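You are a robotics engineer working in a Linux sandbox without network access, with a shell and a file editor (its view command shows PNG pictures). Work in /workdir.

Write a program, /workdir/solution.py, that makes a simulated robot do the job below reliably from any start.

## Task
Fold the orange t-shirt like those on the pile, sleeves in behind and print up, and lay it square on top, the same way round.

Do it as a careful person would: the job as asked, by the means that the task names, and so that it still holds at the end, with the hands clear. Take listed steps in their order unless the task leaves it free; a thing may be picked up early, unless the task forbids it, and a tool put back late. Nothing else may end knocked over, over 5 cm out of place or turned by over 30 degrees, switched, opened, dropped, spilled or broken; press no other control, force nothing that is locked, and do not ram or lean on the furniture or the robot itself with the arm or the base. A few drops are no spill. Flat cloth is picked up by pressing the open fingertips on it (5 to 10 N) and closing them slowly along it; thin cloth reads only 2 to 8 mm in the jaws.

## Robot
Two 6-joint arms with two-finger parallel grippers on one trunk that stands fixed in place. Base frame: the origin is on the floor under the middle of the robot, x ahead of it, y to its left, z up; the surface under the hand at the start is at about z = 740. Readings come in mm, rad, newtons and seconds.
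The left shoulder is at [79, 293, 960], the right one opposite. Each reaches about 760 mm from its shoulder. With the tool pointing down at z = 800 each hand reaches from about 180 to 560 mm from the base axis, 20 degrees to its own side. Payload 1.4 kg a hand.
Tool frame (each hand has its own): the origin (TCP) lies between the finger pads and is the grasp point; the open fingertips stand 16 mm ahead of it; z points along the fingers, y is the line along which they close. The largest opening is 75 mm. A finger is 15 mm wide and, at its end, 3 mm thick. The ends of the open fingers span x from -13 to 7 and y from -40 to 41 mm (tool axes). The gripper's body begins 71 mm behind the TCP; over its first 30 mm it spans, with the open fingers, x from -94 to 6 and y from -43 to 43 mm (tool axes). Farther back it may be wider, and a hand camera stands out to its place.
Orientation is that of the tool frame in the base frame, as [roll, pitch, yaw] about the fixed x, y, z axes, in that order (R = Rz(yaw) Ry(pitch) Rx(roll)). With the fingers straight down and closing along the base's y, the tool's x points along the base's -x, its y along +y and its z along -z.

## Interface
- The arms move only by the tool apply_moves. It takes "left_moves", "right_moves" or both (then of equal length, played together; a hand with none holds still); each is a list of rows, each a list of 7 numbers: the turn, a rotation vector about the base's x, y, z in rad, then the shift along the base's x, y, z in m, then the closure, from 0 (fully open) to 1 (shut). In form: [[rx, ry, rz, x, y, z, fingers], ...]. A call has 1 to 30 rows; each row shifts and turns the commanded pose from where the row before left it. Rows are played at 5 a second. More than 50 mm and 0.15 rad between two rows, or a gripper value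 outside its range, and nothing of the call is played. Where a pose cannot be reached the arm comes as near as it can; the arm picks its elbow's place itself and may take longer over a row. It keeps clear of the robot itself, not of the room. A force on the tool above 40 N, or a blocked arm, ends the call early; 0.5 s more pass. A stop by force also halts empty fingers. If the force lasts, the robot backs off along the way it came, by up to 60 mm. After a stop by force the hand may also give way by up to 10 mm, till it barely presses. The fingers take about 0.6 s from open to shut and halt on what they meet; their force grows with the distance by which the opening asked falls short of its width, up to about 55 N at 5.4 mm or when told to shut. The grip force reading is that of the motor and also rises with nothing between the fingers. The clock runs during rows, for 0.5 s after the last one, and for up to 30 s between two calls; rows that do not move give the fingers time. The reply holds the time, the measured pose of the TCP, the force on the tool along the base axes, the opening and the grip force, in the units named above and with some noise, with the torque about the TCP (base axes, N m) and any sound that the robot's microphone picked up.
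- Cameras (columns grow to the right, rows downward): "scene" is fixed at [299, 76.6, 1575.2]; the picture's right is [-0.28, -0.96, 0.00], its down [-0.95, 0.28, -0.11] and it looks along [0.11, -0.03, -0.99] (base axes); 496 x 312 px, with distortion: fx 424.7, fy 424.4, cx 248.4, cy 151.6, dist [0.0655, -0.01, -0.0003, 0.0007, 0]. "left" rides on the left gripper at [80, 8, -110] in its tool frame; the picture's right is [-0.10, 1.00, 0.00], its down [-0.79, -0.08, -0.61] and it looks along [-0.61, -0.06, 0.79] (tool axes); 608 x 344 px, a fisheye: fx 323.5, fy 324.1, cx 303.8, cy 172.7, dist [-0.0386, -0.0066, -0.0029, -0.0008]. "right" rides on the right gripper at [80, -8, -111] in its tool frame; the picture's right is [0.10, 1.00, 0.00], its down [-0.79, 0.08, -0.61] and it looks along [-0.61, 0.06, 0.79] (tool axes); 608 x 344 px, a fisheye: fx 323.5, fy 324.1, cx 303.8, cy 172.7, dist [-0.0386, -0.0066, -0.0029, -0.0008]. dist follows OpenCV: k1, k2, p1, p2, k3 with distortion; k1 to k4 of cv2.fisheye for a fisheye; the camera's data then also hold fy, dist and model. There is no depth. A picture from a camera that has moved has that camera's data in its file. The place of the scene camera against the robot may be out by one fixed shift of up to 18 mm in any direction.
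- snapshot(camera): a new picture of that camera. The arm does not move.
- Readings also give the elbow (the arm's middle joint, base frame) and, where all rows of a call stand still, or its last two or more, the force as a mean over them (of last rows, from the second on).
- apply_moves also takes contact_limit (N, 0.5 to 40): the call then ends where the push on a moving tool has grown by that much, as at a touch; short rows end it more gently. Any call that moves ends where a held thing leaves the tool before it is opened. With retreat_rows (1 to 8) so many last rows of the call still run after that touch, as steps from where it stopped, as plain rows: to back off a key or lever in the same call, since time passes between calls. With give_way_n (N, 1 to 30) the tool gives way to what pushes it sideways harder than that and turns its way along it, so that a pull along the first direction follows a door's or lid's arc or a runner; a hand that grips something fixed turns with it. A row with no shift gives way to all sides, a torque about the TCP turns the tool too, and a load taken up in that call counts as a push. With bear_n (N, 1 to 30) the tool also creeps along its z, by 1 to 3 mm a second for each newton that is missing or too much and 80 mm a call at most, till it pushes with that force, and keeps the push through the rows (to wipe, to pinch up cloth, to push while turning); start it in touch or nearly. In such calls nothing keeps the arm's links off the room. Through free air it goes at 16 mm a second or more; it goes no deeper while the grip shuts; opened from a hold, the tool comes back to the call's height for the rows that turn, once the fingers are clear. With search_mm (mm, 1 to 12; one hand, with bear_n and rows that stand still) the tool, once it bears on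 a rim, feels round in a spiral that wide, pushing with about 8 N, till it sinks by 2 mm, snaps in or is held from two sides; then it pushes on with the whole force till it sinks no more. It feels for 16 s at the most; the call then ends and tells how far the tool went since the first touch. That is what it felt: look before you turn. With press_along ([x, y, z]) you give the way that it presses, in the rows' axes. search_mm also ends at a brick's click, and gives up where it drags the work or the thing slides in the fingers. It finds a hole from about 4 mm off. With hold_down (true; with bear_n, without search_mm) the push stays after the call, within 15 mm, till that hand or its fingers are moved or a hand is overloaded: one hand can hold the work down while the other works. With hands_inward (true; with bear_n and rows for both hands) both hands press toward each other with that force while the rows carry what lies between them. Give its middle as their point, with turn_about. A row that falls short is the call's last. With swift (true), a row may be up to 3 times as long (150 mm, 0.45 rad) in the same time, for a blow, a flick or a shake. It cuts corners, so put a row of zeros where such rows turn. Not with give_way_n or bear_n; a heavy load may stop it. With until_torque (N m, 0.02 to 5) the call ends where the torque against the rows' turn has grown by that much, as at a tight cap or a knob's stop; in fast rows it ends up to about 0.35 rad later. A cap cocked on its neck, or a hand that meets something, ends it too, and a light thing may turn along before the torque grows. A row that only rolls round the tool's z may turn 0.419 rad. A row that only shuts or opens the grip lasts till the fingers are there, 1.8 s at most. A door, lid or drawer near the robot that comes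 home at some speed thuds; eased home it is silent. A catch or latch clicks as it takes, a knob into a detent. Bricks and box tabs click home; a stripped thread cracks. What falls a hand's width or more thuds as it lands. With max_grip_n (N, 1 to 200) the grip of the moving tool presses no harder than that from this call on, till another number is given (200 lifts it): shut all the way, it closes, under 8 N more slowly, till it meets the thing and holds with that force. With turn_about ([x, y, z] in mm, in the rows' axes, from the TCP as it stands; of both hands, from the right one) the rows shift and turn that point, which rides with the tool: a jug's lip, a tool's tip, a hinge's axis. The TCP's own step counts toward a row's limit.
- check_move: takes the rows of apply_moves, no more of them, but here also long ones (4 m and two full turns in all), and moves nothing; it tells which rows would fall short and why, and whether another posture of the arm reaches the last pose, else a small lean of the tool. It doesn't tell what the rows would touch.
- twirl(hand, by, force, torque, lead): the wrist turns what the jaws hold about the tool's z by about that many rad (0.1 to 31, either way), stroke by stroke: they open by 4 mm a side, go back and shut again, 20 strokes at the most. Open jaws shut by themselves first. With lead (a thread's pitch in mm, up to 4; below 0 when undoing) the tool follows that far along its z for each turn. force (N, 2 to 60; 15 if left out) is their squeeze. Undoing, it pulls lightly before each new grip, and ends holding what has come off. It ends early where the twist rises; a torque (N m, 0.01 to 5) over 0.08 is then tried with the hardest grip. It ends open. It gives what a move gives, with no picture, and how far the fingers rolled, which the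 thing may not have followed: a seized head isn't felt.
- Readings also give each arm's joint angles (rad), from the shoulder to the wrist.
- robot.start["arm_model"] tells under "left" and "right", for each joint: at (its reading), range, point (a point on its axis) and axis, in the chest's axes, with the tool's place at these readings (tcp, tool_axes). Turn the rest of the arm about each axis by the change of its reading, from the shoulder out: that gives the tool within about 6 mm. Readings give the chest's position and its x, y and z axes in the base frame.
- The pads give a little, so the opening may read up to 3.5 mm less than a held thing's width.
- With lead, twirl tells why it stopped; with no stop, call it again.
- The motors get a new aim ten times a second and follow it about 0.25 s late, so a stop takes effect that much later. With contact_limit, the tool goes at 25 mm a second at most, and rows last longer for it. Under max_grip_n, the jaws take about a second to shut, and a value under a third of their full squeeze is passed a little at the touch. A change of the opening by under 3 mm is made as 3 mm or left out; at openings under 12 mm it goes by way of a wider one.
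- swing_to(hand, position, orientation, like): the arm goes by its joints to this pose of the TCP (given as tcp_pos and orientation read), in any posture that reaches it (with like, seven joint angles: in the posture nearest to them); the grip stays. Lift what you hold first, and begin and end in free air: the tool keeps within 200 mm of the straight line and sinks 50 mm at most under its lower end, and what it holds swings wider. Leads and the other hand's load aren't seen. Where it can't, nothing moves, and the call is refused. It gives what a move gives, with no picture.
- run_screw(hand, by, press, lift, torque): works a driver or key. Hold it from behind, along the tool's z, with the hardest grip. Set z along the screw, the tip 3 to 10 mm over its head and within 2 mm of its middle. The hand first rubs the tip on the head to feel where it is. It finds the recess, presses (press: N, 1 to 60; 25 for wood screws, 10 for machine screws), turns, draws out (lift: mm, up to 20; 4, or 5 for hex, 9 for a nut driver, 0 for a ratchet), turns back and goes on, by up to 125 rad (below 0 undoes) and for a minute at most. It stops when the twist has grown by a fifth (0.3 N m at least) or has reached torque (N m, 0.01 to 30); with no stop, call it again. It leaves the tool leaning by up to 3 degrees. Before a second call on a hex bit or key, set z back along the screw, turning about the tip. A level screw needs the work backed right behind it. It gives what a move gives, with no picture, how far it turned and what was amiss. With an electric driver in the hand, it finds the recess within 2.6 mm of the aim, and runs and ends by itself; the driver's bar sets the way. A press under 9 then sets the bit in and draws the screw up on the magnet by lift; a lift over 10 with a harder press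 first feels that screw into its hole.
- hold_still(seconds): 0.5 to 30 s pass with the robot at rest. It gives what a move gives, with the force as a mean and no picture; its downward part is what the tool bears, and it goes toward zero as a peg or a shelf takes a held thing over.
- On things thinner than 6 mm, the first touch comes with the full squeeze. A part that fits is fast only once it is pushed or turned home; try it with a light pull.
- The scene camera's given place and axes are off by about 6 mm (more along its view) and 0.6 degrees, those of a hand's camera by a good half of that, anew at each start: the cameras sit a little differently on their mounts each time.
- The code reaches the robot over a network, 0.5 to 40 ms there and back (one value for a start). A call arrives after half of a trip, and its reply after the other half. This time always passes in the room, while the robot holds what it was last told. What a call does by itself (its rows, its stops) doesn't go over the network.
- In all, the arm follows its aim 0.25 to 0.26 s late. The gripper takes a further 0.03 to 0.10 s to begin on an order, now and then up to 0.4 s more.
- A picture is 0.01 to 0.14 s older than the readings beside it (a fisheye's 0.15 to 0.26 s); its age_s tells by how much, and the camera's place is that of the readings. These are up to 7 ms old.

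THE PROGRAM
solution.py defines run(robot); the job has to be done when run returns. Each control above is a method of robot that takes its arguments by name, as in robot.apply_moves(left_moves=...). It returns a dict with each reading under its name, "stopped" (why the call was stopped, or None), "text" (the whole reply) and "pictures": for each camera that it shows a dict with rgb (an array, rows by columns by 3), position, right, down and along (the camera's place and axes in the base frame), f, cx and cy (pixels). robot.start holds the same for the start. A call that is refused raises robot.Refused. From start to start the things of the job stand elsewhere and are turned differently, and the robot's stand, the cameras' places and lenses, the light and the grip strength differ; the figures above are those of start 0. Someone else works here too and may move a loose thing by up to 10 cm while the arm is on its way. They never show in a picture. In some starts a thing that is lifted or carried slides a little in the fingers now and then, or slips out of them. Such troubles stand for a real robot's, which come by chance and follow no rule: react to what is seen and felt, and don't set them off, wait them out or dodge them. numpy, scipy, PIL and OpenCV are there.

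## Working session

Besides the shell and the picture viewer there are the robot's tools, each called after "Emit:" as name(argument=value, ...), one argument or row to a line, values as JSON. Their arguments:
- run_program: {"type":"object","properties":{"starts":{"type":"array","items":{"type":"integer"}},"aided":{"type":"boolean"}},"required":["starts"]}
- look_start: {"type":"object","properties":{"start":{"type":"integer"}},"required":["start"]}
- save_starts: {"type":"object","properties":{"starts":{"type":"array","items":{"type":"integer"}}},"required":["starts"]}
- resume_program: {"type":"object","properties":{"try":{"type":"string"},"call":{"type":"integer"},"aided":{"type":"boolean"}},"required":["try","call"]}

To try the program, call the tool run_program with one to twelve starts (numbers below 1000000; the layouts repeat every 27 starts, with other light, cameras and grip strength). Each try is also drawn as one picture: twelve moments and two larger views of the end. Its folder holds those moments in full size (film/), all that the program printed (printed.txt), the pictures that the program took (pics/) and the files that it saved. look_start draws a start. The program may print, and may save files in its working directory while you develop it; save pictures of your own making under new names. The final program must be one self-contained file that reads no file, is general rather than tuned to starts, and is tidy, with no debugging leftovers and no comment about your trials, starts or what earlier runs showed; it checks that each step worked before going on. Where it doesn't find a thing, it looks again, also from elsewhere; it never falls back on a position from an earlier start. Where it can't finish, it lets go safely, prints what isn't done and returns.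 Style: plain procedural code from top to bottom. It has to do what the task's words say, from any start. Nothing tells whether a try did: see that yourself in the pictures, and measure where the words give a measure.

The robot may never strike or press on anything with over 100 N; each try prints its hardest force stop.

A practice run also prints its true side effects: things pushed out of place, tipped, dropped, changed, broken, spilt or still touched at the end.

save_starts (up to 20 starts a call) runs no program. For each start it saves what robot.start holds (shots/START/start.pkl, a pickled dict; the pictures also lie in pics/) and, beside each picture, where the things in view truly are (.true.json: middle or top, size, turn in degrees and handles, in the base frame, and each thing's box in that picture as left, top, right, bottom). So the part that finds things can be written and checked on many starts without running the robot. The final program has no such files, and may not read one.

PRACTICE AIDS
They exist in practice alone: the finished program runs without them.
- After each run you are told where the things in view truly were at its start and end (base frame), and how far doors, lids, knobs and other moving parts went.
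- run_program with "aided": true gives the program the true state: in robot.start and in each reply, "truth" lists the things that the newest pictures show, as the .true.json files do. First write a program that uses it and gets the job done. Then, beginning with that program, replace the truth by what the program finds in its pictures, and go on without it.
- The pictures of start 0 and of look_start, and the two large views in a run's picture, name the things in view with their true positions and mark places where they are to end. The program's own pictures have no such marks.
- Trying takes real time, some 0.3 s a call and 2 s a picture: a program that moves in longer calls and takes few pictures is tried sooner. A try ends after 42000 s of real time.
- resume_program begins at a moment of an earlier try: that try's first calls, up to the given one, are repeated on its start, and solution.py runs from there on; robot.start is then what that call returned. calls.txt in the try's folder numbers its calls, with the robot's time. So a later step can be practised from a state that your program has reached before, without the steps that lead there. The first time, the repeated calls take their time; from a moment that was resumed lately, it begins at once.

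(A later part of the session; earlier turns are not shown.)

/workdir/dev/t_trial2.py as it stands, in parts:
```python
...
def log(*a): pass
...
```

```bash
cd /workdir/dev; cat layq.py; python3 layq.py 051 513 514 515 516 517 518 519 520 521 522 524 525; echo; cat smo.py; python3 smo.py 051 513 514 515 516 517 518 519 520 521 522 524 525; head -30 ../runs/051_start519/calls.txt | cut -c1-250
```

```text
import sys,re,ast,glob,numpy as np
np.set_printoptions(precision=0,suppress=True,linewidth=200)
run=sys.argv[1]
for st in sys.argv[2:]:
    X=open(glob.glob(f'/workdir/runs/{run}_start{st}*')[0]+'/log.txt').read()
    if 'STEP laying' not in X: continue
    pre,post=X.split('STEP laying',1); post=post.split('STEP putting')[0]
    fits=re.findall(r'\npile \[(.*?)\] ([\d.]+)',pre.split('shove')[-1]); m=np.array(max(fits,key=lambda f:float(f[1]))[0].split(),float)
    a=np.radians(m[2]); R=np.array([[np.cos(a),-np.sin(a)],[np.sin(a),np.cos(a)]]); w=lambda p:((np.array(p)[...,:2]-m[:2])@R).round().astype(int).tolist()
    tops=[ast.literal_eval(l[4:]) for l in post.split('\n') if l.startswith('TOP')]
    T=[ast.literal_eval(l) for l in post.split('\n') if l.startswith('{')]
    s=f"{st} {re.search('LAYOUT.*',X)[0][7:]} yaw {m[2]:.0f} top "+' '.join('-' if t is None else str((np.array(w(t['centre']))-[114,0]).tolist())+('' if t['centre'][2]>760 else 'B') for t in tops)
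    s+=' '+re.search(r'seen frame (\[.*?\] \S+)',post)[1]
    h=T[1]; low=min(h['corners'],key=lambda c:c[2]); s+=f" hang low {w(low)} z{low[2]:.0f}"
    f=T[-1]; c=sorted(w(f['corners'])); s+=f" | fold {c[0][0]},{c[1][0]} far {c[2][0]},{c[3][0]} neck {w(f['neck'])} hem {[x[0] for x in w(f['own_corners'][:2])]} sides {sorted(x[1] for x in c)} top {f['top_z']:.0f}"
    print(s)
    if 'TRIAL' in post:
        t=ast.literal_eval(re.search(r'TRIAL (.*)',post)[1]); mm=np.array(re.findall(r'-?\d+\.?\d*',re.findall('MEASURE.*',post)[-1]),float)
        a=np.radians(mm[2]); R2=np.array([[np.cos(a),-np.sin(a)],[np.sin(a),np.cos(a)]]); w2=lambda p:((np.array(p)[...,:2]-mm[:2])@R2).round().astype(int).tolist()
        if t: print('      trial',mm[3:],sorted(w2(t['corners'])),'neck',w2(t['neck']),'pinch',[re.findall(r'\[(.*?)\]',l)[-1] for l in re.findall('pinch (?:left|right).*',post)])
513 0 0 yaw 20 top [10, -2] [10, -2] [10. -1.] -0.5 hang low [-17, 92] z836 | fold 17,20 far 206,223 neck [217, 3] hem [208, 198] sides [-102, -92, 85, 93] top 818
      trial [216. 184.] [[8, -98], [8, 89], [153, 80], [158, -87]] neck [124, -3] pinch ['133.  73.', '131. -67.']
514 1 0 yaw 12 top [9, -1] [9, -1] [8. 1.] -1.1 hang low [-14, -91] z833 | fold 9,20 far 208,209 neck [212, -7] hem [204, 195] sides [-94, -90, 96, 100] top 816
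      trial [226. 190.] [[1, 96], [9, -94], [162, -100], [168, 98]] neck [141, -5] pinch ['154.  62.', '143. -75.']
515 2 0 yaw 40 top [5, 4] [10, 3] [10. 10.] -3.5 hang low [-46, -83] z845 | fold 6,13 far 201,217 neck [220, 5] hem [200, 197] sides [-94, -91, 100, 110] top 811
      trial [189. 199.] [[4, 103], [9, -97], [160, -96], [163, 96]] neck [140, 3] pinch ['153.  63.', '145. -74.']
516 3 0 yaw 27 top [13, -5] [13, -5] [14. -5.] 0.0 hang low [-9, 100] z826 | fold 11,14 far 213,218 neck [220, 1] hem [191, 186] sides [-96, -87, 86, 91] top 815
      trial [219. 185.] [[5, 87], [10, -100], [156, 93], [169, -95]] neck [141, -6] pinch ['138.  64.', '143. -63.']
517 4 0 yaw -4 top [5, 0] [5, 0] [4. 2.] -1.1 hang low [-8, 100] z819 | fold 12,21 far 211,215 neck [212, -3] hem [214, 191] sides [-92, -91, 93, 98] top 817
      trial [215. 185.] [[-4, -93], [-3, 97], [147, -95], [153, 93]] neck [124, -9] pinch ['140.  69.', '135. -70.']
518 5 0 yaw -5 top [17, -1] [17, -1] [17. -1.] -0.2 hang low [-23, -77] z830 | fold 6,33 far 201,232 neck [226, -13] hem [213, 178] sides [-103, -62, 82, 113] top 823
      trial [224. 179.] [[1, 89], [6, -89], [154, 90], [171, -98]] neck [137, -10] pinch ['145.  62.', '146. -73.']
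519 6 0 yaw -8 top [5, -1] [5, -1] [4. 0.] -0.5 hang low [-25, -77] z823 | fold -3,23 far 188,225 neck [205, -12] hem [199, 167] sides [-90, -66, 72, 109] top 821
      trial [220. 179.] [[-17, 93], [-7, -85], [134, 100], [136, -80]] neck [113, 1] pinch ['137.  59.', '130. -70.']
520 7 0 yaw 18 top [6, 2] [6, 2] [6. 3.] 0.0 hang low [-16, -83] z854 | fold 12,18 far 206,208 neck [218, 3] hem [200, 187] sides [-95, -80, 93, 95] top 818
      trial [215. 182.] [[2, -84], [2, 95], [146, -95], [153, 95]] neck [132, 3] pinch ['147.  70.', '133. -75.']
521 8 0 yaw -13 top [5, -2] [5, -2] [5. 0.] -1.4 hang low [-33, -79] z832 | fold 9,31 far 207,223 neck [214, -8] hem [209, 187] sides [-102, -83, 78, 96] top 818
      trial [219. 189.] [[-6, -88], [-2, 89], [140, -100], [150, 84]] neck [120, -11] pinch ['136.  63.', '131. -69.']
522 9 0 yaw 3 top [11, -7] [11, -7] [10. -5.] -0.9 hang low [-26, -97] z832 | fold 11,31 far 203,222 neck [226, 10] hem [200, 209] sides [-105, -90, 84, 109] top 815
      trial [216. 196.] [[-6, 92], [-5, -99], [152, -100], [158, 95]] neck [143, -9] pinch ['149.  56.', '142. -82.']
524 11 0 yaw 38 top [3, 7] [3, 7] [3. 8.] -0.3 hang low [-50, -57] z843 | fold 12,17 far 204,206 neck [202, 6] hem [168, 192] sides [-86, -75, 84, 93] top 825
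      trial [219. 182.] [[-6, 92], [-1, -86], [142, 93], [156, -89]] neck [130, -7] pinch ['141.  73.', '152. -56.']
525 12 0 yaw 39 top [4, 3] [4, 3] [4. 2.] -0.2 hang low [31, 107] z840 | fold -2,19 far 199,211 neck [211, 2] hem [188, 179] sides [-91, -76, 86, 111] top 818
      trial [175. 185.] [[-9, 97], [-3, -91], [114, 97], [169, -90]] neck [103, -32] pinch ['118.  71.', '147. -69.']

import sys,re,ast,glob,numpy as np
run=sys.argv[1]
for st in sys.argv[2:]:
    X=open(glob.glob(f'/workdir/runs/{run}_start{st}*')[0]+'/log.txt').read()
    if 'KEEP hang' not in X: continue
    post=X.split('KEEP hang')[-1].split('STEP putting')[0]
    t=[ast.literal_eval(l[4:]) for l in post.split('\n') if l.startswith('TOP')][0]
    a=np.radians(t['yaw']+90); R=np.array([[np.cos(a),-np.sin(a)],[np.sin(a),np.cos(a)]]); w=lambda p:((np.array(p)[...,:2]-t['centre'][:2])@R+[114,0]).round().astype(int).tolist()
    print(st,'yaw',t['yaw']+90)
    for l in post.split('\n'):
        if l.startswith('{'):
            f=ast.literal_eval(l); print('     SHIRT',sorted(w(f['corners'])),'neck',w(f['neck']),'hem',w(f['own_corners'][:2]),'top',f['top_z'])
        elif l.startswith(' c') and l.split()[1] in('lay_down','smooth_out','stroke','touch_down'):
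            s=f'   {l.split()[0]:5} {l.split()[1]:10}'
            for h,p,e,re_,tl,op in re.findall(r'\|(\w) \[(.*?)\] e=\[(.*?)\] re=(\d+) tilt=(\d+) op=(\S+)',l):
                p=np.array(p.split(),float); e=np.array(e.split(),float); q=w(p); e2=e[:2]@R
                s+=f' {h}: {q[0]:4.0f} {q[1]:4.0f} h{p[2]-782:3.0f} e {e2[0]:3.0f} {e2[1]:3.0f} {e[2]:3.0f} t{tl} o{op:5}'
            print(s)
513 yaw 18.0
   c204  lay_down   l:   99   78 h 32 e  -6  -0   4 t26 o7.3   r:  102  -60 h 30 e  -4   1   2 t26 o8.6  
   c205  lay_down   l:  128   74 h 28 e  -2  -3   0 t27 o7.5   r:  126  -62 h 27 e  -4   0  -1 t26 o8.6  
     SHIRT [[-8, -96], [2, 92], [141, 89], [143, -91]] neck [125, 1] hem [[140, 63], [137, -77]] top 850.0
   c208  lay_down   l:  182   81 h 42 e   7   2  -5 t25 o28.5  r:  176  -60 h 47 e   1   1   0 t26 o27.6 
   c209  lay_down   l:  175   82 h105 e   5   4 -15 t24 o28.5  r:  167  -60 h108 e  -3  -0 -12 t26 o27.6 
   c210  smooth_out l:  133   80 h128 e  -5  -3   8 t27 o20.5  r:  144  -75 h123 e   2   3   3 t26 o19.6 
     SHIRT [[-7, -96], [1, 91], [191, 83], [193, -81]] neck [189, 4] hem [[191, 65], [175, -77]] top 830.0
   c213  smooth_out l:  135   54 h 87 e   3   1  12 t27 o20.5  r:  135  -53 h 77 e   1  -3   2 t26 o19.6 
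   c214  smooth_out l:  132   52 h 31 e   0  -2  -1 t26 o20.5  r:  137  -52 h 40 e   3  -2   8 t26 o19.6 
   c215  smooth_out l:  132   54 h 20 e   0   0   1 t26 o20.5  r:  133  -50 h 20 e  -0  -1   1 t26 o19.6 
   c216  smooth_out l:  159   59 h 17 e  -6  -2  -2 t27 o20.5  r:  159  -52 h 15 e -11   2  -4 t26 o19.6 
   c217  smooth_out l:  155   65 h 68 e   1   6 -17 t25 o20.5  r:  162  -53 h 73 e   5   0 -12 t26 o19.6 
     SHIRT [[2, 88], [3, -100], [196, 89], [205, -88]] neck [203, 5] hem [[193, 68], [181, -78]] top 817.0
   c221  smooth_out l:  141   87 h123 e   3   4   3 t26 o20.0  r:  141  -83 h126 e  -1  -5   6 t26 o19.9 
   c222  smooth_out l:  130   58 h 74 e  -2   4  -1 t26 o20.0  r:  137  -52 h 78 e   4  -1   3 t26 o19.9 
   c223  smooth_out l:  132   53 h 34 e   1  -0   2 t25 o20.0  r:  136  -50 h 34 e   2   0   2 t26 o19.9 
   c224  smooth_out l:  132   53 h 17 e   1  -1   0 t27 o20.0  r:  133  -49 h 17 e  -1   1   1 t26 o19.9 
   c225  smooth_out l:  160   55 h 17 e  -6  -6   1 t27 o20.0  r:  154  -51 h 13 e -14   5  -4 t27 o19.9 
   c226  smooth_out l:  156   64 h 69 e   2   5 -16 t25 o20.0  r:  166  -53 h 73 e   9   0 -12 t26 o19.9 
     SHIRT [[5, 84], [12, -103], [193, 96], [215, -87]] neck [207, 7] hem [[196, 68], [190, -78]] top 818.0
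     SHIRT [[5, 84], [12, -103], [193, 96], [215, -87]] neck [207, 7] hem [[196, 68], [190, -78]] top 818.0
514 yaw 11.0
   c212  lay_down   l:  125   61 h 32 e  -4  -3   4 t26 o7.8   r:  111  -72 h 30 e  -8   1   2 t26 o7.8  
   c213  lay_down   l:  152   61 h 28 e  -1  -2   0 t27 o7.8   r:  144  -73 h 28 e   0   0   0 t26 o7.8  
     SHIRT [[-1, -93], [1, 97], [156, -96], [167, 100]] neck [142, 0] hem [[166, 80], [152, -66]] top 835.0
   c216  lay_down   l:  202   66 h 47 e   4   2   0 t25 o27.5  r:  189  -72 h 48 e   0   1   1 t27 o27.9 
   c217  lay_down   l:  196   68 h100 e   3   4 -19 t24 o27.5  r:  182  -73 h107 e  -1  -1 -13 t26 o27.9 
   c218  smooth_out l:  140   81 h130 e   1  -1  10 t27 o19.7  r:  145  -76 h126 e   3   3   6 t26 o20.4 
     SHIRT [[-2, -93], [0, 98], [197, 96], [198, -90]] neck [194, -4] hem [[193, 82], [185, -69]] top 819.0
   c221  smooth_out l:  134   51 h 88 e   2  -2  13 t27 o19.7  r:  136  -55 h 77 e   1  -4   2 t26 o20.4 
   c222  smooth_out l:  134   52 h 32 e   1  -1   0 t26 o19.7  r:  138  -51 h 40 e   2  -0   8 t26 o20.4 
   c223  smooth_out l:  134   50 h 21 e   1  -2   2 t26 o19.7  r:  133  -52 h 17 e  -1  -1  -2 t26 o20.4 
   c224  smooth_out l:  161   56 h 16 e  -7  -4  -3 t26 o19.7  r:  166  -51 h 17 e  -4   5  -2 t26 o20.4 
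   c225  smooth_out l:  157   63 h 67 e   0   6 -18 t25 o19.7  r:  156  -56 h 73 e  -2  -2 -12 t26 o20.4 
     SHIRT [[-1, -92], [5, 98], [198, 98], [199, -91]] neck [200, -5] hem [[194, 84], [185, -69]] top 816.0
   c229  smooth_out l:  143   87 h123 e   4   6   3 t26 o20.1  r:  140  -86 h123 e  -2  -7   3 t25 o19.7 
   c230  smooth_out l:  128   53 h 76 e  -5  -0   1 t25 o20.1  r:  141  -49 h 81 e   5   2   6 t26 o19.7 
   c231  smooth_out l:  132   51 h 33 e  -1  -1   1 t25 o20.1  r:  138  -49 h 33 e   2   2   1 t26 o19.7 
   c232  smooth_out l:  134   51 h 17 e   1  -2   1 t26 o20.1  r:  135  -51 h 16 e   0   0   0 t26 o19.7 
   c233  smooth_out l:  169   56 h 18 e   0  -4   1 t27 o20.1  r:  157  -52 h 11 e -12   4  -5 t26 o19.7 
   c234  smooth_out l:  159   64 h 69 e   3   6 -16 t25 o20.1  r:  160  -56 h 72 e   2  -1 -13 t26 o19.7 
     SHIRT [[2, -91], [9, 99], [198, 99], [201, -91]] neck [203, -4] hem [[194, 85], [187, -69]] top 816.0
     SHIRT [[2, -91], [9, 99], [198, 99], [201, -91]] neck [203, -4] hem [[194, 85], [187, -69]] top 816.0
515 yaw 36.0
   c198  lay_down   l:  119   62 h 35 e  -4  -6   7 t27 o7.6   r:  114  -74 h 32 e  -7  -5   4 t25 o7.0  
   c199  lay_down   l:  147   66 h 29 e  -1  -1   1 t27 o7.6   r:  144  -70 h 29 e  -1  -1   1 t26 o7.0  
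     SHIRT [[-6, 100], [0, -101], [152, -97], [158, 94]] neck [141, 5] hem [[154, 54], [154, -55]] top 856.0
   c202  lay_down   l:  199   76 h 40 e   6   5  -7 t25 o27.7  r:  189  -67 h 46 e  -1  -0  -1 t25 o28.4 
   c203  lay_down   l:  189   71 h107 e   1   1 -13 t24 o27.7  r:  185  -65 h110 e   0   2 -10 t24 o28.4 
   c204  smooth_out l:  132   78 h124 e  -3  -0   4 t26 o19.6  r:  149  -78 h122 e   4   3   2 t25 o20.3 
     SHIRT [[-6, 100], [-2, -101], [195, -93], [196, 100]] neck [205, 6] hem [[185, 53], [190, -67]] top 820.0
   c207  smooth_out l:  131   56 h 83 e   1   5   8 t27 o19.6  r:  135  -57 h 86 e  -0  -2  11 t25 o20.3 
   c208  smooth_out l:  130   50 h 38 e   1  -1   6 t26 o19.6  r:  137  -57 h 34 e   0  -3   2 t25 o20.3 
   c209  smooth_out l:  130   48 h 19 e   0  -1   0 t26 o19.6  r:  136  -58 h 18 e   1  -3  -1 t25 o20.3 
   c210  smooth_out l:  156   50 h 14 e  -8  -8  -5 t27 o19.6  r:  165  -52 h 15 e  -5   6  -4 t27 o20.3 
   c211  smooth_out l:  159   61 h 71 e   6   7 -14 t24 o19.6  r:  161  -53 h 75 e   2   5 -10 t26 o20.3 
     SHIRT [[-4, 99], [2, -102], [196, -93], [201, 103]] neck [210, 7] hem [[186, 55], [191, -67]] top 811.0
     SHIRT [[-4, 99], [2, -102], [196, -93], [201, 103]] neck [210, 7] hem [[186, 55], [191, -67]] top 811.0
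516 yaw 27.0
   c192  lay_down   l:  107   73 h 30 e  -3  -1   2 t26 o7.8   r:  104  -54 h 32 e -11  -1   4 t26 o7.6  
   c193  lay_down   l:  132   71 h 29 e  -2  -1   1 t27 o7.8   r:  137  -54 h 27 e  -2   1  -1 t26 o7.6  
     SHIRT [[-11, -90], [-4, 99], [152, 95], [154, -92]] neck [132, -1] hem [[146, 77], [153, -59]] top 833.0
   c196  lay_down   l:  182   76 h 44 e   3   3  -3 t25 o27.8  r:  190  -54 h 48 e   6   0   1 t26 o27.8 
   c197  lay_down   l:  175   76 h104 e   1   4 -15 t24 o27.8  r:  178  -51 h108 e  -1   3 -12 t26 o27.8 
   c198  smooth_out l:  138   82 h127 e   1  -3   7 t27 o20.0  r:  138  -73 h124 e   2   2   4 t26 o19.7 
     SHIRT [[-11, -90], [-6, 98], [182, 96], [188, -86]] neck [190, 3] hem [[177, 81], [171, -62]] top 817.0
   c201  smooth_out l:  131   58 h 83 e   1   2   8 t27 o20.0  r:  128  -51 h 76 e  -2  -4   1 t26 o19.7 
   c202  smooth_out l:  132   51 h 38 e   2  -5   6 t27 o20.0  r:  134  -49 h 43 e   4  -2  11 t26 o19.7 
   c203  smooth_out l:  131   54 h 20 e   0  -1   1 t26 o20.0  r:  130  -48 h 17 e  -0  -1  -2 t26 o19.7 
   c204  smooth_out l:  159   64 h 15 e  -6   1  -4 t26 o20.0  r:  161  -53 h 17 e  -3   0  -2 t26 o19.7 
   c205  smooth_out l:  156   67 h 69 e   3   6 -16 t24 o20.0  r:  151  -51 h 71 e  -2   1 -14 t26 o19.7 
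     SHIRT [[-11, -90], [-5, 99], [181, 98], [190, -89]] neck [195, 2] hem [[177, 82], [171, -62]] top 814.0
   c209  smooth_out l:  140   89 h120 e   4   5   0 t26 o19.7  r:  136  -81 h126 e  -0  -5   6 t26 o20.0 
   c210  smooth_out l:  130   59 h 76 e   0   3   1 t25 o19.7  r:  132  -46 h 71 e   2   1  -4 t26 o20.0 
   c211  smooth_out l:  131   50 h 42 e   2  -7  10 t27 o19.7  r:  132  -48 h 38 e   2  -0   6 t26 o20.0 
   c212  smooth_out l:  130   55 h 14 e  -0  -1  -2 t27 o19.7  r:  128  -48 h 18 e  -1   0   2 t26 o20.0 
   c213  smooth_out l:  161   63 h 13 e  -4   0  -3 t26 o19.7  r:  160  -53 h 14 e  -4   0  -3 t26 o20.0 
   c214  smooth_out l:  156   67 h 69 e   3   6 -16 t24 o19.7  r:  153  -51 h 71 e   0   0 -14 t27 o20.0 
     SHIRT [[-9, -90], [-3, 99], [191, -89], [196, 87]] neck [200, 3] hem [[177, 84], [172, -61]] top 815.0
   c218  smooth_out l:  138   90 h125 e   1   5   5 t26 o20.0  r:  134  -81 h129 e  -4  -5   9 t26 o19.7 
   c219  smooth_out l:  129   58 h 74 e  -0   1  -1 t25 o20.0  r:  131  -48 h 76 e   1   0   1 t26 o19.7 
   c220  smooth_out l:  131   51 h 39 e   0  -6   7 t27 o20.0  r:  132  -47 h 35 e   1   0   3 t26 o19.7 
   c221  smooth_out l:  129   56 h 16 e  -1  -0  -1 t26 o20.0  r:  130  -48 h 18 e   0   0   1 t26 o19.7 
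< truncated lines 148-237 >
....0
     SHIRT [[-7, -67], [18, 109], [184, -88], [220, 73]] neck [201, -11] hem [[194, 76], [163, -46]] top 821.0
520 yaw 18.0
   c204  lay_down   l:  122   69 h 34 e  -5  -2   6 t26 o7.0   r:  106  -75 h 32 e  -5  -3   4 t26 o7.0  
   c205  lay_down   l:  149   68 h 29 e  -2  -2   1 t26 o7.0   r:  136  -74 h 26 e   1  -0  -2 t26 o7.0  
     SHIRT [[-3, -84], [1, 93], [145, -96], [158, 94]] neck [136, 4] hem [[157, 61], [151, -61]] top 843.0
   c208  lay_down   l:  200   73 h 45 e   4   4  -2 t25 o28.1  r:  184  -74 h 49 e   3   0   2 t26 o28.1 
   c209  lay_down   l:  192   76 h102 e   1   7 -18 t24 o28.1  r:  173  -74 h109 e  -2   1 -11 t26 o28.1 
   c210  smooth_out l:  145   75 h129 e   1  -3   9 t27 o19.5  r:  146  -78 h124 e   2   5   4 t26 o19.9 
     SHIRT [[-3, -84], [0, 94], [204, -76], [204, 80]] neck [190, 0] hem [[192, 57], [180, -57]] top 819.0
   c213  smooth_out l:  138   48 h 87 e   2  -2  12 t27 o19.5  r:  136  -55 h 74 e  -1  -2  -1 t26 o19.9 
   c214  smooth_out l:  136   49 h 32 e  -1  -2   0 t26 o19.5  r:  140  -55 h 44 e   3  -2  12 t26 o19.9 
   c215  smooth_out l:  136   48 h 20 e  -1  -3   1 t26 o19.5  r:  137  -54 h 18 e   1  -0  -1 t26 o19.9 
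   c216  smooth_out l:  167   55 h 16 e  -5  -0  -3 t26 o19.5  r:  168  -57 h 16 e  -4   2  -3 t26 o19.9 
   c217  smooth_out l:  163   62 h 67 e   2   8 -18 t24 o19.5  r:  158  -58 h 72 e  -2  -0 -13 t26 o19.9 
     SHIRT [[0, -84], [3, 94], [189, -97], [206, 84]] neck [199, 1] hem [[194, 57], [179, -57]] top 815.0
   c221  smooth_out l:  149   81 h124 e   4   3   4 t26 o19.5  r:  143  -87 h127 e  -1  -5   7 t26 o19.9 
   c222  smooth_out l:  136   54 h 72 e  -2   4  -3 t25 o19.5  r:  140  -54 h 76 e   2   0   1 t26 o19.9 
   c223  smooth_out l:  138   48 h 38 e   0  -2   6 t26 o19.5  r:  137  -54 h 34 e   1  -0   2 t26 o19.9 
   c224  smooth_out l:  137   48 h 19 e   0  -2   2 t27 o19.5  r:  137  -54 h 16 e  -1   0   0 t26 o19.9 
   c225  smooth_out l:  166   51 h 17 e  -6  -5   0 t27 o19.5  r:  169  -57 h 14 e  -3   3  -2 t26 o19.9 
   c226  smooth_out l:  163   62 h 67 e   2   8 -18 t24 o19.5  r:  159  -57 h 72 e  -2   1 -13 t26 o19.9 
     SHIRT [[1, -83], [5, 93], [192, -97], [206, 84]] neck [203, 0] hem [[194, 57], [179, -57]] top 816.0
   c230  smooth_out l:  148   83 h124 e   4   5   4 t26 o19.9  r:  143  -85 h126 e  -1  -4   6 t26 o19.9 
   c231  smooth_out l:  136   49 h 75 e  -2  -2   0 t26 o19.9  r:  142  -55 h 81 e   5  -2   6 t26 o19.9 
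   c232  smooth_out l:  136   50 h 35 e  -0  -1   3 t26 o19.9  r:  137  -53 h 33 e   0   1   1 t26 o19.9 
   c233  smooth_out l:  136   50 h 16 e  -1  -1   2 t26 o19.9  r:  137  -53 h 14 e  -1   1   0 t26 o19.9 
   c234  smooth_out l:  168   50 h 16 e  -4  -6   2 t28 o19.9  r:  164  -56 h 10 e  -7   3  -4 t26 o19.9 
   c235  smooth_out l:  165   62 h 65 e   5   8 -20 t24 o19.9  r:  160  -57 h 72 e   0   1 -13 t26 o19.9 
     SHIRT [[6, -82], [12, 93], [200, -96], [202, 91]] neck [212, 2] hem [[194, 58], [181, -56]] top 818.0
     SHIRT [[6, -82], [12, 93], [200, -96], [202, 91]] neck [212, 2] hem [[194, 58], [181, -56]] top 818.0
521 yaw -14.0
   c240  lay_down   l:  115   55 h 34 e   0  -5   6 t26 o8.0   r:  109  -75 h 28 e  -4  -3   0 t25 o8.4  
   c241  lay_down   l:  136   59 h 27 e  -2   0  -1 t26 o8.0   r:  136  -72 h 27 e  -1   1  -1 t26 o8.4  
     SHIRT [[-13, -78], [10, 98], [140, -96], [156, 87]] neck [124, -3] hem [[149, 50], [139, -67]] top 842.0
   c244  lay_down   l:  186   64 h 42 e   2   4  -5 t25 o28.1  r:  183  -73 h 46 e   0  -1  -1 t26 o27.5 
   c245  lay_down   l:  181   63 h108 e   2   3 -12 t27 o28.1  r:  178  -75 h113 e   1  -3  -7 t26 o27.5 
   c246  smooth_out l:  147   79 h131 e   5  -3  11 t27 o19.7  r:  153  -74 h126 e   7   3   6 t27 o19.7 
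     SHIRT [[-14, -78], [10, 98], [197, -86], [208, 69]] neck [182, -9] hem [[189, 50], [170, -61]] top 828.0
   c249  smooth_out l:  138   53 h 88 e   1  -2  13 t27 o19.7  r:  135  -47 h 81 e  -3   1   6 t27 o19.7 
   c250  smooth_out l:  135   56 h 32 e  -1   1   0 t26 o19.7  r:  138  -47 h 32 e  -1   2   0 t26 o19.7 
   c251  smooth_out l:  136   55 h 18 e   0   0  -1 t26 o19.7  r:  139  -48 h 19 e   1   0   0 t26 o19.7 
   c252  smooth_out l:  167   61 h 16 e  -4  -2  -3 t26 o19.7  r:  171  -57 h 16 e  -2  -3  -3 t25 o19.7 
   c253  smooth_out l:  159   64 h 69 e  -1   4 -16 t25 o19.7  r:  163  -57 h 77 e   1  -4  -8 t25 o19.7 
     SHIRT [[-10, -79], [11, 98], [195, -93], [213, 77]] neck [187, -8] hem [[193, 52], [172, -61]] top 819.0
   c257  smooth_out l:  144   89 h124 e   2   6   4 t25 o19.9  r:  145  -83 h120 e  -2  -6   0 t25 o19.7 
   c258  smooth_out l:  139   54 h 81 e   2  -1   6 t26 o19.9  r:  144  -45 h 79 e   5   3   4 t27 o19.7 
   c259  smooth_out l:  136   54 h 33 e  -1  -1   1 t26 o19.9  r:  138  -48 h 32 e  -0   1   0 t26 o19.7 
   c260  smooth_out l:  136   54 h 16 e  -1  -1   0 t26 o19.9  r:  139  -47 h 16 e   1   1  -1 t26 o19.7 
   c261  smooth_out l:  164   60 h 13 e  -8  -2  -3 t26 o19.9  r:  169  -56 h 13 e  -5  -2  -3 t25 o19.7 
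   c262  smooth_out l:  159   63 h 68 e   0   3 -17 t26 o19.9  r:  163  -56 h 77 e   1  -4  -8 t25 o19.7 
     SHIRT [[-8, -78], [13, 99], [195, -95], [213, 77]] neck [192, -7] hem [[195, 53], [173, -60]] top 819.0
   c266  smooth_out l:  144   89 h123 e   2   6   3 t26 o19.9  r:  144  -84 h121 e  -2  -8   1 t25 o19.7 
   c267  smooth_out l:  137   52 h 82 e   1  -3   7 t26 o19.9  r:  144  -44 h 81 e   5   4   6 t27 o19.7 
   c268  smooth_out l:  136   52 h 33 e  -0  -3   1 t26 o19.9  r:  138  -48 h 30 e  -1   1  -2 t26 o19.7 
   c269  smooth_out l:  136   54 h 17 e  -1  -1   0 t26 o19.9  r:  139  -47 h 17 e   0   2   0 t26 o19.7 
   c270  smooth_out l:  165   62 h 13 e  -5   1  -4 t25 o19.9  r:  167  -56 h 13 e  -7  -2  -3 t26 o19.7 
   c271  smooth_out l:  159   64 h 69 e   0   4 -16 t25 o19.9  r:  164  -57 h 76 e   2  -5  -9 t25 o19.7 
     SHIRT [[-7, -79], [13, 99], [197, -96], [214, 79]] neck [193, -6] hem [[196, 53], [173, -60]] top 819.0
   c275  smooth_out l:  141   87 h125 e  -2   4   5 t26 o19.9  r:  146  -86 h120 e  -1  -8   0 t25 o19.9 
   c276  smooth_out l:  140   54 h 78 e   3  -1   3 t26 o19.9  r:  146  -45 h 81 e   6   5   6 t27 o19.9 
   c277  smooth_out l:  139   54 h 35 e   2  -1   3 t26 o19.9  r:  138  -46 h 32 e  -1   3   0 t26 o19.9 
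   c278  smooth_out l:  135   55 h 13 e  -1  -0  -1 t26 o19.9  r:  137  -49 h 14 e  -1   1   0 t26 o19.9 
   c279  smooth_out l:  164   60 h 11 e  -8  -2  -3 t26 o19.9  r:  168  -56 h 10 e  -6  -1  -4 t25 o19.9 
   c280  smooth_out l:  159   63 h 68 e   0   3 -17 t25 o19.9  r:  163  -56 h 76 e   2  -4  -9 t25 o19.9 
     SHIRT [[-4, -79], [15, 98], [199, -95], [215, 79]] neck [197, -6] hem [[196, 54], [176, -61]] top 819.0
   c284  smooth_out l:  141   90 h127 e  -2   7   7 t26 o20.4  r:  144  -83 h118 e  -3  -6  -2 t25 o20.2 
   c285  smooth_out l:  140   52 h 79 e   4  -3   4 t26 o20.4  r:  145  -44 h 82 e   6   5   7 t27 o20.2 
   c286  smooth_out l:  138   53 h 33 e   1  -2   1 t26 o20.4  r:  139  -48 h 32 e   1   1   0 t26 o20.2 
   c287  smooth_out l:  137   54 h 11 e   0  -1   0 t26 o20.4  r:  139  -49 h 12 e  -1  -0   0 t25 o20.2 
   c288  smooth_out l:  164   59 h  9 e  -8  -3  -2 t26 o20.4  r:  163  -54 h  8 e -10   0  -3 t26 o20.2 
   c289  smooth_out l:  159   64 h 68 e   0   4 -17 t25 o20.4  r:  166  -55 h 76 e   5  -3  -9 t26 o20.2 
     SHIRT [[6, -84], [23, 96], [204, -97], [216, 83]] neck [209, -3] hem [[202, 59], [184, -60]] top 818.0
     SHIRT [[6, -84], [23, 96], [204, -97], [216, 83]] neck [209, -3] hem [[202, 59], [184, -60]] top 818.0
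522 yaw 2.0
   c212  lay_down   l:  119   59 h 34 e  -3  -3   6 t26 o5.4   r:  108  -80 h 28 e  -6  -3   0 t26 o3.1  
   c213  lay_down   l:  143   58 h 30 e  -3  -2   2 t27 o5.4   r:  138  -77 h 28 e   0   1   0 t26 o3.1  
     SHIRT [[-16, -89], [-11, 102], [143, -86], [165, 90]] neck [143, -1] hem [[153, 81], [159, -56]] top 839.0
   c216  lay_down   l:  195   61 h 44 e   4  -0  -3 t26 o28.2  r:  183  -76 h 47 e   0   1   0 t26 o28.2 
   c217  lay_down   l:  187   64 h102 e   1   4 -17 t25 o28.2  r:  177  -78 h112 e  -1  -1  -7 t26 o28.2 
   c218  smooth_out l:  140   83 h129 e   2  -4   9 t27 o19.7  r:  142  -75 h124 e   2  -2   4 t26 o20.1 
     SHIRT [[-13, 97], [-8, -93], [180, 105], [192, -77]] neck [190, 6] hem [[180, 88], [178, -59]] top 822.0
   c221  smooth_out l:  132   58 h 86 e   0   0  11 t27 o19.7  r:  137  -43 h 83 e   4   3   8 t27 o20.1 
   c222  smooth_out l:  133   58 h 33 e   2  -1   1 t26 o19.7  r:  132  -45 h 33 e   0   1   1 t26 o20.1 
   c223  smooth_out l:  133   58 h 21 e   1  -1   2 t26 o19.7  r:  134  -45 h 20 e   1  -0   1 t26 o20.1 
   c224  smooth_out l:  154   60 h 19 e -12  -6   0 t27 o19.7  r:  156  -51 h 15 e -12   0  -4 t26 o20.1 
   c225  smooth_out l:  159   71 h 65 e   4   8 -20 t24 o19.7  r:  158  -50 h 74 e   3  -1 -11 t26 o20.1 
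     SHIRT [[-7, 95], [6, -94], [184, 113], [203, -82]] neck [203, 14] hem [[184, 95], [190, -63]] top 815.0
   c229  smooth_out l:  139   91 h123 e   1   5   3 t26 o20.1  r:  139  -78 h120 e  -1  -5   0 t25 o20.1 
   c230  smooth_out l:  136   57 h 80 e   4  -2   5 t27 o20.1  r:  137  -44 h 80 e   4   2   5 t26 o20.1 
   c231  smooth_out l:  132   57 h 32 e  -0  -2   0 t26 o20.1  r:  133  -45 h 32 e   1   1   0 t26 o20.1 
   c232  smooth_out l:  133   57 h 20 e   1  -1   4 t26 o20.1  r:  134  -45 h 17 e   1  -0   1 t26 o20.1 
   c233  smooth_out l:  151   58 h 18 e -15  -7   1 t27 o20.1  r:  155  -48 h 14 e -13   2  -3 t27 o20.1 
   c234  smooth_out l:  159   72 h 62 e   4   9 -23 t24 o20.1  r:  160  -51 h 74 e   4  -2 -11 t26 o20.1 
     SHIRT [[-1, 89], [21, -100], [190, 116], [212, -81]] neck [215, 18] hem [[187, 96], [200, -65]] top 815.0
     SHIRT [[-1, 89], [21, -100], [190, 116], [212, -81]] neck [215, 18] hem [[187, 96], [200, -65]] top 815.0
524 yaw 38.0
   c190  lay_down   l:  123   70 h 35 e  -0  -4   7 t26 o5.7   r:  129  -61 h 32 e  -5  -6   4 t25 o8.1  
   c191  lay_down   l:  144   73 h 28 e  -3  -0   0 t26 o5.7   r:  157  -57 h 29 e  -1  -1   1 t26 o8.1  
     SHIRT [[-2, -87], [14, 92], [152, 86], [163, -84]] neck [136, -7] hem [[164, 28], [156, -75]] top 844.0
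   c194  lay_down   l:  197   75 h 41 e   5   3  -6 t26 o28.2  r:  205  -56 h 44 e   2   1  -3 t26 o27.9 
   c195  lay_down   l:  190   73 h109 e   3   0 -11 t24 o28.2  r:  206  -54 h110 e   9   2 -10 t25 o27.9 
   c196  smooth_out l:  144   71 h122 e  -3  -3   2 t26 o20.4  r:  151  -84 h124 e   4   3   4 t25 o20.1 
     SHIRT [[-4, -88], [11, 92], [187, -84], [188, 77]] neck [180, -8] hem [[166, 27], [180, -75]] top 829.0
   c199  smooth_out l:  140   52 h 80 e  -0   6   5 t26 o20.4  r:  129  -62 h 76 e -11  -3   1 t27 o20.1 
   c200  smooth_out l:  141   38 h 45 e   1  -6  13 t28 o20.4  r:  141  -66 h 38 e   1  -7   6 t25 o20.1 
   c201  smooth_out l:  142   40 h 24 e   2  -4   5 t27 o20.1  r:  140  -64 h 17 e  -0  -5  -2 t25 o20.1 
   c202  smooth_out l:  165   47 h 15 e -11  -4  -4 t26 o20.4  r:  173  -55 h 22 e  -3  10   3 t27 o20.1 
   c203  smooth_out l:  166   61 h 59 e   3  13 -26 t23 o20.4  r:  163  -59 h 72 e  -1   4 -13 t27 o20.1 
     SHIRT [[0, -89], [12, 90], [196, 83], [199, -81]] neck [193, -1] hem [[166, 31], [185, -72]] top 826.0
   c207  smooth_out l:  151   75 h123 e   4   2   3 t26 o20.1  r:  146  -89 h127 e  -2  -2   7 t24 o20.1 
   c208  smooth_out l:  142   52 h 75 e   1   7   0 t25 o20.1  r:  137  -58 h 74 e  -4   1  -1 t26 o20.1 
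   c209  smooth_out l:  142   45 h 33 e   2   1   1 t25 o19.8  r:  144  -61 h 36 e   3  -2   4 t25 o20.4 
   c210  smooth_out l:  141   43 h 17 e   1  -2   1 t27 o20.1  r:  143  -61 h 21 e   2  -2   4 t26 o20.1 
   c211  smooth_out l:  157   41 h 16 e -17 -11  -1 t28 o20.1  r:  163  -60 h 15 e -13   5  -1 t28 o20.1 
   c212  smooth_out l:  170   55 h 69 e   7   6 -16 t24 o20.1  r:  170  -63 h 67 e   7  -1 -18 t26 o20.1 
     SHIRT [[10, -94], [14, 86], [202, -81], [203, 78]] neck [199, 0] hem [[165, 31], [190, -71]] top 825.0
     SHIRT [[10, -94], [14, 86], [202, -81], [203, 78]] neck [199, 0] hem [[165, 31], [190, -71]] top 825.0
525 yaw 39.0
   c224  lay_down   l:   98   74 h 34 e  -3  -3   6 t26 o7.6   r:  119  -65 h 34 e  -6  -1   6 t25 o7.9  
   c225  lay_down   l:  121   75 h 28 e  -4   0   0 t26 o7.9   r:  149  -65 h 28 e  -1  -0   0 t26 o7.9  
     SHIRT [[-17, -77], [9, 112], [127, 97], [155, -96]] neck [107, -28] hem [[137, 35], [155, -68]] top 852.0
   c228  lay_down   l:  174   80 h 38 e   5   4  -9 t25 o27.7  r:  192  -64 h 31 e  -2   2 -16 t25 o28.1 
   c229  lay_down   l:  168   77 h110 e   3   1 -10 t25 o27.7  r:  195  -65 h118 e   5  -0  -2 t25 o28.1 
   c230  smooth_out l:  144   76 h124 e  -2  -1   4 t26 o19.8  r:  151  -81 h126 e   4   0   6 t24 o20.2 
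     SHIRT [[-17, -77], [9, 112], [180, -96], [195, 65]] neck [153, -29] hem [[176, 40], [173, -63]] top 822.0
   c233  smooth_out l:  140   55 h 84 e   1   6   9 t26 o19.8  r:  141  -56 h 89 e   1  -2  14 t24 o20.2 
   c234  smooth_out l:  141   43 h 40 e   1  -6   8 t27 o19.8  r:  137  -56 h 29 e  -3  -0  -3 t26 o20.2 
   c235  smooth_out l:  140   45 h 21 e   1  -5   2 t27 o19.8  r:  141  -55 h 23 e   2  -1   4 t26 o20.2 
   c236  smooth_out l:  155   48 h 18 e -18  -8  -1 t27 o19.8  r:  166  -59 h 15 e  -8   1  -4 t25 o20.2 
   c237  smooth_out l:  173   70 h 62 e  11  17 -23 t22 o19.8  r:  166  -57 h 69 e   3   1 -16 t24 o20.2 
     SHIRT [[-14, -78], [11, 111], [184, -99], [201, 72]] neck [188, -11] hem [[179, 42], [175, -63]] top 818.0
   c241  smooth_out l:  149   81 h124 e   2   5   4 t26 o20.2  r:  141  -83 h126 e  -6  -1   6 t23 o20.2 
   c242  smooth_out l:  142   48 h 75 e   3  -1   0 t26 o20.2  r:  142  -55 h 76 e   2  -0   1 t25 o20.2 
   c243  smooth_out l:  140   46 h 38 e  -0  -4   6 t26 o20.2  r:  139  -53 h 36 e  -0   1   4 t26 o20.2 
   c244  smooth_out l:  139   45 h 21 e  -1  -4   5 t27 o20.2  r:  141  -55 h 19 e   2  -0   2 t26 o20.2 
   c245  smooth_out l:  157   46 h 17 e -18 -10   0 t28 o20.2  r:  163  -57 h 15 e -12   2  -2 t25 o20.2 
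   c246  smooth_out l:  175   72 h 60 e  12  18 -25 t22 o20.2  r:  169  -60 h 67 e   6  -1 -18 t24 o20.2 
     SHIRT [[-6, -79], [15, 108], [196, -93], [208, 84]] neck [208, 0] hem [[185, 44], [176, -63]] top 818.0
     SHIRT [[-6, -79], [15, 108], [196, -93], [208, 84]] neck [208, 0] hem [[185, 44], [176, -63]] top 818.0
1 0.0 s snapshot
2 0.1 s snapshot
3 2.6 s apply_moves
4 2.6 s snapshot
5 4.8 s apply_moves
6 5.8 s hold_still
7 5.8 s snapshot
8 5.8 s snapshot
9 9.2 s apply_moves
10 10.2 s hold_still
11 10.2 s snapshot
12 10.2 s snapshot
13 13.3 s apply_moves
14 14.3 s hold_still
15 14.3 s snapshot
16 14.3 s snapshot
17 17.1 s apply_moves
18 18.1 s hold_still
19 18.1 s snapshot
20 18.1 s snapshot
21 23.5 s apply_moves
22 24.6 s apply_moves
23 25.6 s hold_still
24 25.6 s snapshot
25 27.0 s apply_moves
26 28.1 s apply_moves
27 29.1 s hold_still
28 29.1 s snapshot
29 30.5 s apply_moves
30 32.7 s apply_moves
```

```bash
cd /workdir/dev; cat > t_shove.py <<'E'
import re,sys,glob
import numpy as np
for run in sys.argv[1:]:
    for D in sorted(glob.glob(f'/workdir/runs/{run}_start*')):
        L=open(D+'/log.txt').read().split('\n'); i=0
        while i<len(L):
            if L[i].startswith('PILE error'):
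                j=i+1; seq=[]; td=None; tilt=None; stop=''
                while j<len(L) and not L[j].startswith(('PILE error','STEP')):
                    m=re.match(r' c\d+ (shove|touch_down) .*?\|[rl] \[(.*?)\] e=\[(.*?)\] re=(\d+) tilt=(\d+)',L[j])
                    if m:
                        p=np.array(m[2].split(),float); e=np.array(m[3].split(),float)
                        if m[1]=='touch_down': td=p[2]; tilt=m[5]
                        elif td is not None: seq.append('%+d(%d)'%(p[2]-td,np.hypot(*e[:2])))
                    if 'TROUBLE' in L[j]: stop='STOP'
                    j+=1
                if td: print(D[-12:],L[i][11:].ljust(16),'tilt',tilt,'td',td,' '.join(seq[:-2] if not stop else seq),stop)
                i=j
            else: i+=1
E
python3 t_shove.py 048 049 050 051
```

```text
049_start432 -47 -321 -16.6   tilt 5 td 735.0 +0(26) +0(5) -1(7) +0(4) +0(5) +0(2) +3(2) 
049_start432 -61 316 20.4     tilt 6 td 733.0 +0(21) +2(6) +1(6) +2(11) +2(4) +6(3) +7(3) 
049_start433 -8 -288 -3.2     tilt 6 td 743.0 +0(29) -2(12) -2(6) -2(7) +1(3) +2(2) 
049_start433 -21 289 6.3      tilt 6 td 744.0 +0(28) -2(8) -1(17) -2(5) -2(6) -1(4) 
049_start435 -102 -320 -35.2  tilt 6 td 749.0 +1(29) -1(8) +0(5) -1(9) -1(3) +1(2) +3(2) 
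049_start435 -114 309 39.8    tilt 7 td 749.0 +0(25) +0(17) -1(3) +0(8) +5(2) +8(3) +7(2) +6(7) +110(3) STOP
049_start436 0 -193 -0.2      tilt 6 td 738.0 +1(3) +0(1) +4(6) +4(2) 
049_start436 -7 -74 3.0       tilt 40 td 743.0 +1(2) +2(3) +4(4) +4(1) 
049_start436 -9 192 2.1       tilt 5 td 744.0 -1(28) -4(2) -4(13) -1(12) +1(9) 
049_start438 165 -271 62.8    tilt 7 td 744.0 -1(20) -4(6) -4(15) +3(2) +3(1) +3(1) 
049_start438 -18 -39 12.5     tilt 40 td 745.0 +0(2) +2(3) +2(1) +4(0) 
049_start438 157 289 -60.8    tilt 3 td 738.0 -1(13) -1(18) +1(11) +1(16) +2(5) +5(3) 
049_start438 25 63 -15.3      tilt 40 td 745.0 +0(5) +0(3) +2(4) +2(4) 
049_start439 -55 -288 -21.8   tilt 7 td 743.0 +0(23) +1(8) +1(17) +1(4) +5(2) +6(3) 
049_start439 -66 283 24.9     tilt 6 td 744.0 +0(25) +0(12) +0(1) +0(3) +0(8) +0(7) 
049_start440 133 -278 51.0    tilt 6 td 738.0 +1(27) +1(10) -1(14) +0(18) +3(5) +4(2) 
049_start440 -5 -40 9.8       tilt 40 td 742.0 +2(3) +3(3) +5(1) +5(1) 
049_start440 127 286 -49.2    tilt 3 td 740.0 -1(20) -1(5) -2(4) +0(17) +3(4) +4(1) +4(1) 
049_start441 69 -296 26.4     tilt 6 td 742.0 +1(28) +0(4) +0(12) +1(11) +1(6) +1(6) 
049_start441 65 305 -23.7     tilt 6 td 743.0 +0(27) +0(7) +0(5) +1(6) +1(3) +2(11) +2(9) 
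049_start442 -75 -324 -26.2   tilt 6 td 732.0 +1(26) +0(4) +0(8) +1(8) +1(5) +2(2) +2(2) 
049_start442 -82 317 29.6     tilt 6 td 735.0 -1(14) -1(4) -1(9) +0(4) -1(2) +2(2) +3(1) 
049_start443 -94 -206 -48.8   tilt 6 td 740.0 +0(18) +0(13) +4(2) +5(0) +5(1) +4(1) 
049_start443 -94 198 52.7     tilt 6 td 740.0 +0(8) +0(1) +2(3) +4(2) +5(1) +5(1) 
049_start444 -87 -232 -41.2   tilt 6 td 737.0 -2(12) -3(5) -3(2) -2(6) -2(1) -2(3) 
049_start444 -94 218 45.5     tilt 6 td 736.0 +0(11) -1(2) +3(5) +4(2) +5(2) +2(0) 
049_start607 79 -375 23.7     tilt 4 td 735.0 +0(24) -1(7) -1(8) -1(9) +0(10) +1(4) +1(2) 
049_start607 62 356 -19.7     tilt 5 td 735.0 +0(31) +0(5) -1(3) +0(15) +0(8) +1(7) +2(4) 
050_start461 -93 -251 -40.6   tilt 7 td 741.0 -2(17) -2(11) -5(4) -3(5) +2(3) +1(2) 
050_start461 -90 246 43.1     tilt 6 td 738.0 +0(15) +0(9) +4(2) +4(1) +5(4) +2(1) 
050_start462 -113 -313 -39.6  tilt 6 td 747.0 +0(29) -1(4) -1(15) -1(3) -1(3) +0(2) +2(2) 
050_start462 -127 297 44.0    tilt 6 td 747.0 -1(21) +0(16) +2(1) +4(2) +5(1) +7(2) +4(2) 
050_start463 -31 -197 -17.7   tilt 6 td 739.0 +1(6) +0(7) +3(2) +5(0) +6(2) 
050_start463 -31 197 20.8     tilt 4 td 744.0 +0(26) -1(3) -2(11) -1(9) +2(7) 
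050_start464 81 -463 19.9     tilt 17 td 748.0 +0(26) -8(17) -4(6) +5(3) +4(0) +5(2) +6(3) +7(1) 
050_start464 72 469 -17.4     tilt 5 td 740.0 +1(28) -1(5) -1(8) +0(15) +0(8) +4(6) +5(3) 
050_start464 -6 70 -6.4       tilt 40 td 745.0 +0(3) +1(2) +1(7) +2(2) 
050_start465 58 -370 39.0     tilt 9 td 753.0 -3(10) -4(15) -2(26) +2(0) +2(1) +8(3) +5(1) 
050_start465 172 341 -36.2    tilt 4 td 745.0 +1(29) +0(3) +0(9) +0(15) +2(9) +4(2) +5(1) 
050_start465 -6 42 -12.4      tilt 40 td 751.0 +0(4) +2(6) +2(1) +3(0) 
050_start467 27 -340 28.4     tilt 6 td 739.0 +0(26) +2(13) -1(7) STOP
050_start467 -11 -191 2.5     tilt 6 td 738.0 +0(22) +0(18) +3(8) +7(3) +6(1) 
050_start467 127 322 -26.3    tilt 4 td 741.0 +0(32) -1(3) -1(8) -1(14) +2(9) +4(2) +4(2) 
050_start468 47 -321 16.8     tilt 5 td 738.0 +2(31) +1(7) +0(6) +1(8) +1(11) +4(1) +5(1) 
050_start468 35 330 -14.6     tilt 5 td 739.0 +2(30) +0(7) +1(5) +1(10) +2(7) +2(6) +4(2) 
050_start471 -87 -234 -40.8   tilt 6 td 748.0 -1(8) -2(2) -3(4) -3(5) -2(5) -2(4) 
050_start471 -98 218 45.8     tilt 7 td 747.0 -1(5) -1(3) +1(2) +3(2) +5(2) +0(1) +9(8) +114(2) STOP
050_start490 -36 -207 -20.0   tilt 6 td 736.0 +1(5) +1(4) +5(0) +5(0) +5(1) 
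050_start490 -39 208 22.8     tilt 5 td 743.0 -2(27) -2(10) -4(9) -2(6) +1(5) 
050_start492 44 -368 34.3     tilt 8 td 742.0 +0(14) -4(5) -3(15) +2(1) +3(0) +8(2) +6(2) 
050_start492 164 342 -31.3    tilt 6 td 733.0 +2(31) +1(11) +2(9) +3(9) +4(8) +5(10) +5(8) 
050_start492 8 48 -11.3       tilt 40 td 743.0 +1(3) +1(2) +2(3) +2(2) 
050_start494 34 -327 30.7     tilt 6 td 741.0 +1(27) +0(6) -1(16) +1(7) +5(3) +7(2) +6(2) 
050_start494 130 308 -28.6    tilt 4 td 744.0 +0(27) -2(3) -2(11) +0(10) +3(1) +3(4) +3(4) 
050_start634 54 -403 15.3     tilt 4 td 738.0 +0(21) +0(15) +0(22) +0(10) +3(3) +3(4) +5(1) 
050_start634 39 410 -13.4     tilt 6 td 739.0 +1(30) +0(6) -1(8) +0(13) +1(11) +3(2) +6(3) +7(3) 
051_start513 -40 -323 -14.2   tilt 6 td 741.0 -1(28) +0(10) +0(5) +0(4) +0(6) +2(1) +3(3) 
051_start513 -58 318 18.7     tilt 6 td 739.0 +1(24) +1(16) +1(8) +1(11) +2(5) +8(1) +5(2) 
051_start514 -4 -292 -1.6     tilt 6 td 739.0 +1(30) -1(8) +0(10) +0(9) +0(5) +0(5) 
051_start514 -20 292 4.7      tilt 6 td 740.0 +1(24) -1(6) -1(11) +1(5) +4(2) +4(2) 
051_start515 -101 -273 -40.8  tilt 7 td 741.0 -2(9) -4(1) -4(2) -3(5) -3(2) +0(2) 
051_start515 -107 262 45.2    tilt 6 td 739.0 -1(9) +0(5) +2(2) +3(1) +5(2) +5(2) 
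051_start516 -101 -320 -35.2  tilt 6 td 741.0 +0(27) +0(10) -1(6) -1(8) +0(2) +1(2) +2(2) 
051_start516 -114 307 39.1    tilt 6 td 741.0 -1(23) -1(17) +0(1) -1(4) +7(4) +4(3) +4(3) 
051_start517 -32 -206 -17.7   tilt 6 td 742.0 +1(4) +1(6) +3(3) +3(1) +4(0) 
051_start517 -32 203 20.9     tilt 4 td 748.0 +0(18) -1(7) -2(8) +1(7) +3(6) 
051_start518 87 -456 21.7     tilt 18 td 745.0 -1(26) -7(22) -2(2) +3(2) +6(2) +5(2) +6(2) +6(1) 
051_start518 73 463 -19.4     tilt 5 td 737.0 +0(28) +0(10) -1(10) +0(16) +0(7) +2(8) +6(3) 
051_start518 1 68 -7.1        tilt 40 td 742.0 +0(4) +1(4) +2(11) +3(5) 
051_start519 96 -330 42.1     tilt 9 td 746.0 -3(13) -4(8) -4(18) +0(6) +3(1) +4(1) +5(1) 
051_start519 141 325 -39.6    tilt 6 td 737.0 +1(27) +3(14) +3(9) +4(9) +5(6) +5(6) 
051_start519 1 66 -15.8       tilt 41 td 746.0 +0(24) STOP
051_start519 -2 67 -15.2      tilt 40 td 747.0 -1(18) STOP
051_start519 1 67 -15.4       tilt 40 td 746.0 +1(27) STOP
051_start519 -3 68 -15.1      tilt 40 td 746.0 +1(5) +1(42) STOP
051_start519 -4 66 -14.8      tilt 40 td 746.0 +1(6) +1(33) STOP
051_start519 -6 58 -19.0      tilt 40 td 746.0 +1(25) STOP
051_start519 -5 59 -20.3      tilt 40 td 746.0 +0(14) STOP
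051_start519 -6 57 -20.1      tilt 40 td 746.0 +0(9) +2(7) +2(20) STOP
051_start520 -64 -282 -25.6   tilt 6 td 735.0 +1(22) +1(7) +1(14) +1(2) +3(5) +6(2) 
051_start520 -76 274 28.6     tilt 6 td 736.0 +1(23) +0(16) +0(5) +0(7) +1(3) +1(3) 
051_start521 37 -330 31.7     tilt 6 td 736.0 +2(29) +3(15) +0(21) STOP
051_start521 -2 -224 10.8     tilt 6 td 736.0 +0(25) +2(13) +1(17) +1(36) +10(34) +3(9) 
051_start521 -16 34 5.3       tilt 5 td 741.0 -1(19) -2(4) -1(8) -2(10) 
051_start521 126 304 -35.3    tilt 5 td 738.0 +1(29) -1(3) +0(13) +0(16) +5(3) +4(2) +4(2) 
051_start522 48 -332 16.5     tilt 5 td 742.0 +1(29) -1(5) -1(6) -1(7) +0(8) +2(6) +2(5) 
051_start522 34 342 -14.6     tilt 6 td 742.0 +1(27) +1(5) +0(5) +1(10) +2(7) +1(8) +4(4) 
051_start524 -94 -206 -49.0   tilt 6 td 743.0 -1(21) +0(16) +2(4) +5(2) +3(1) +4(1) 
051_start524 -94 198 52.2     tilt 7 td 744.0 +0(6) -2(5) +1(4) +5(4) +4(2) +4(2) 
051_start525 -87 -232 -41.2   tilt 6 td 744.0 +0(18) -1(13) -2(5) -2(3) -1(4) -1(5) 
051_start525 -93 220 45.3     tilt 6 td 744.0 +0(10) -1(4) +1(3) +4(2) +4(2) +5(3) 
```

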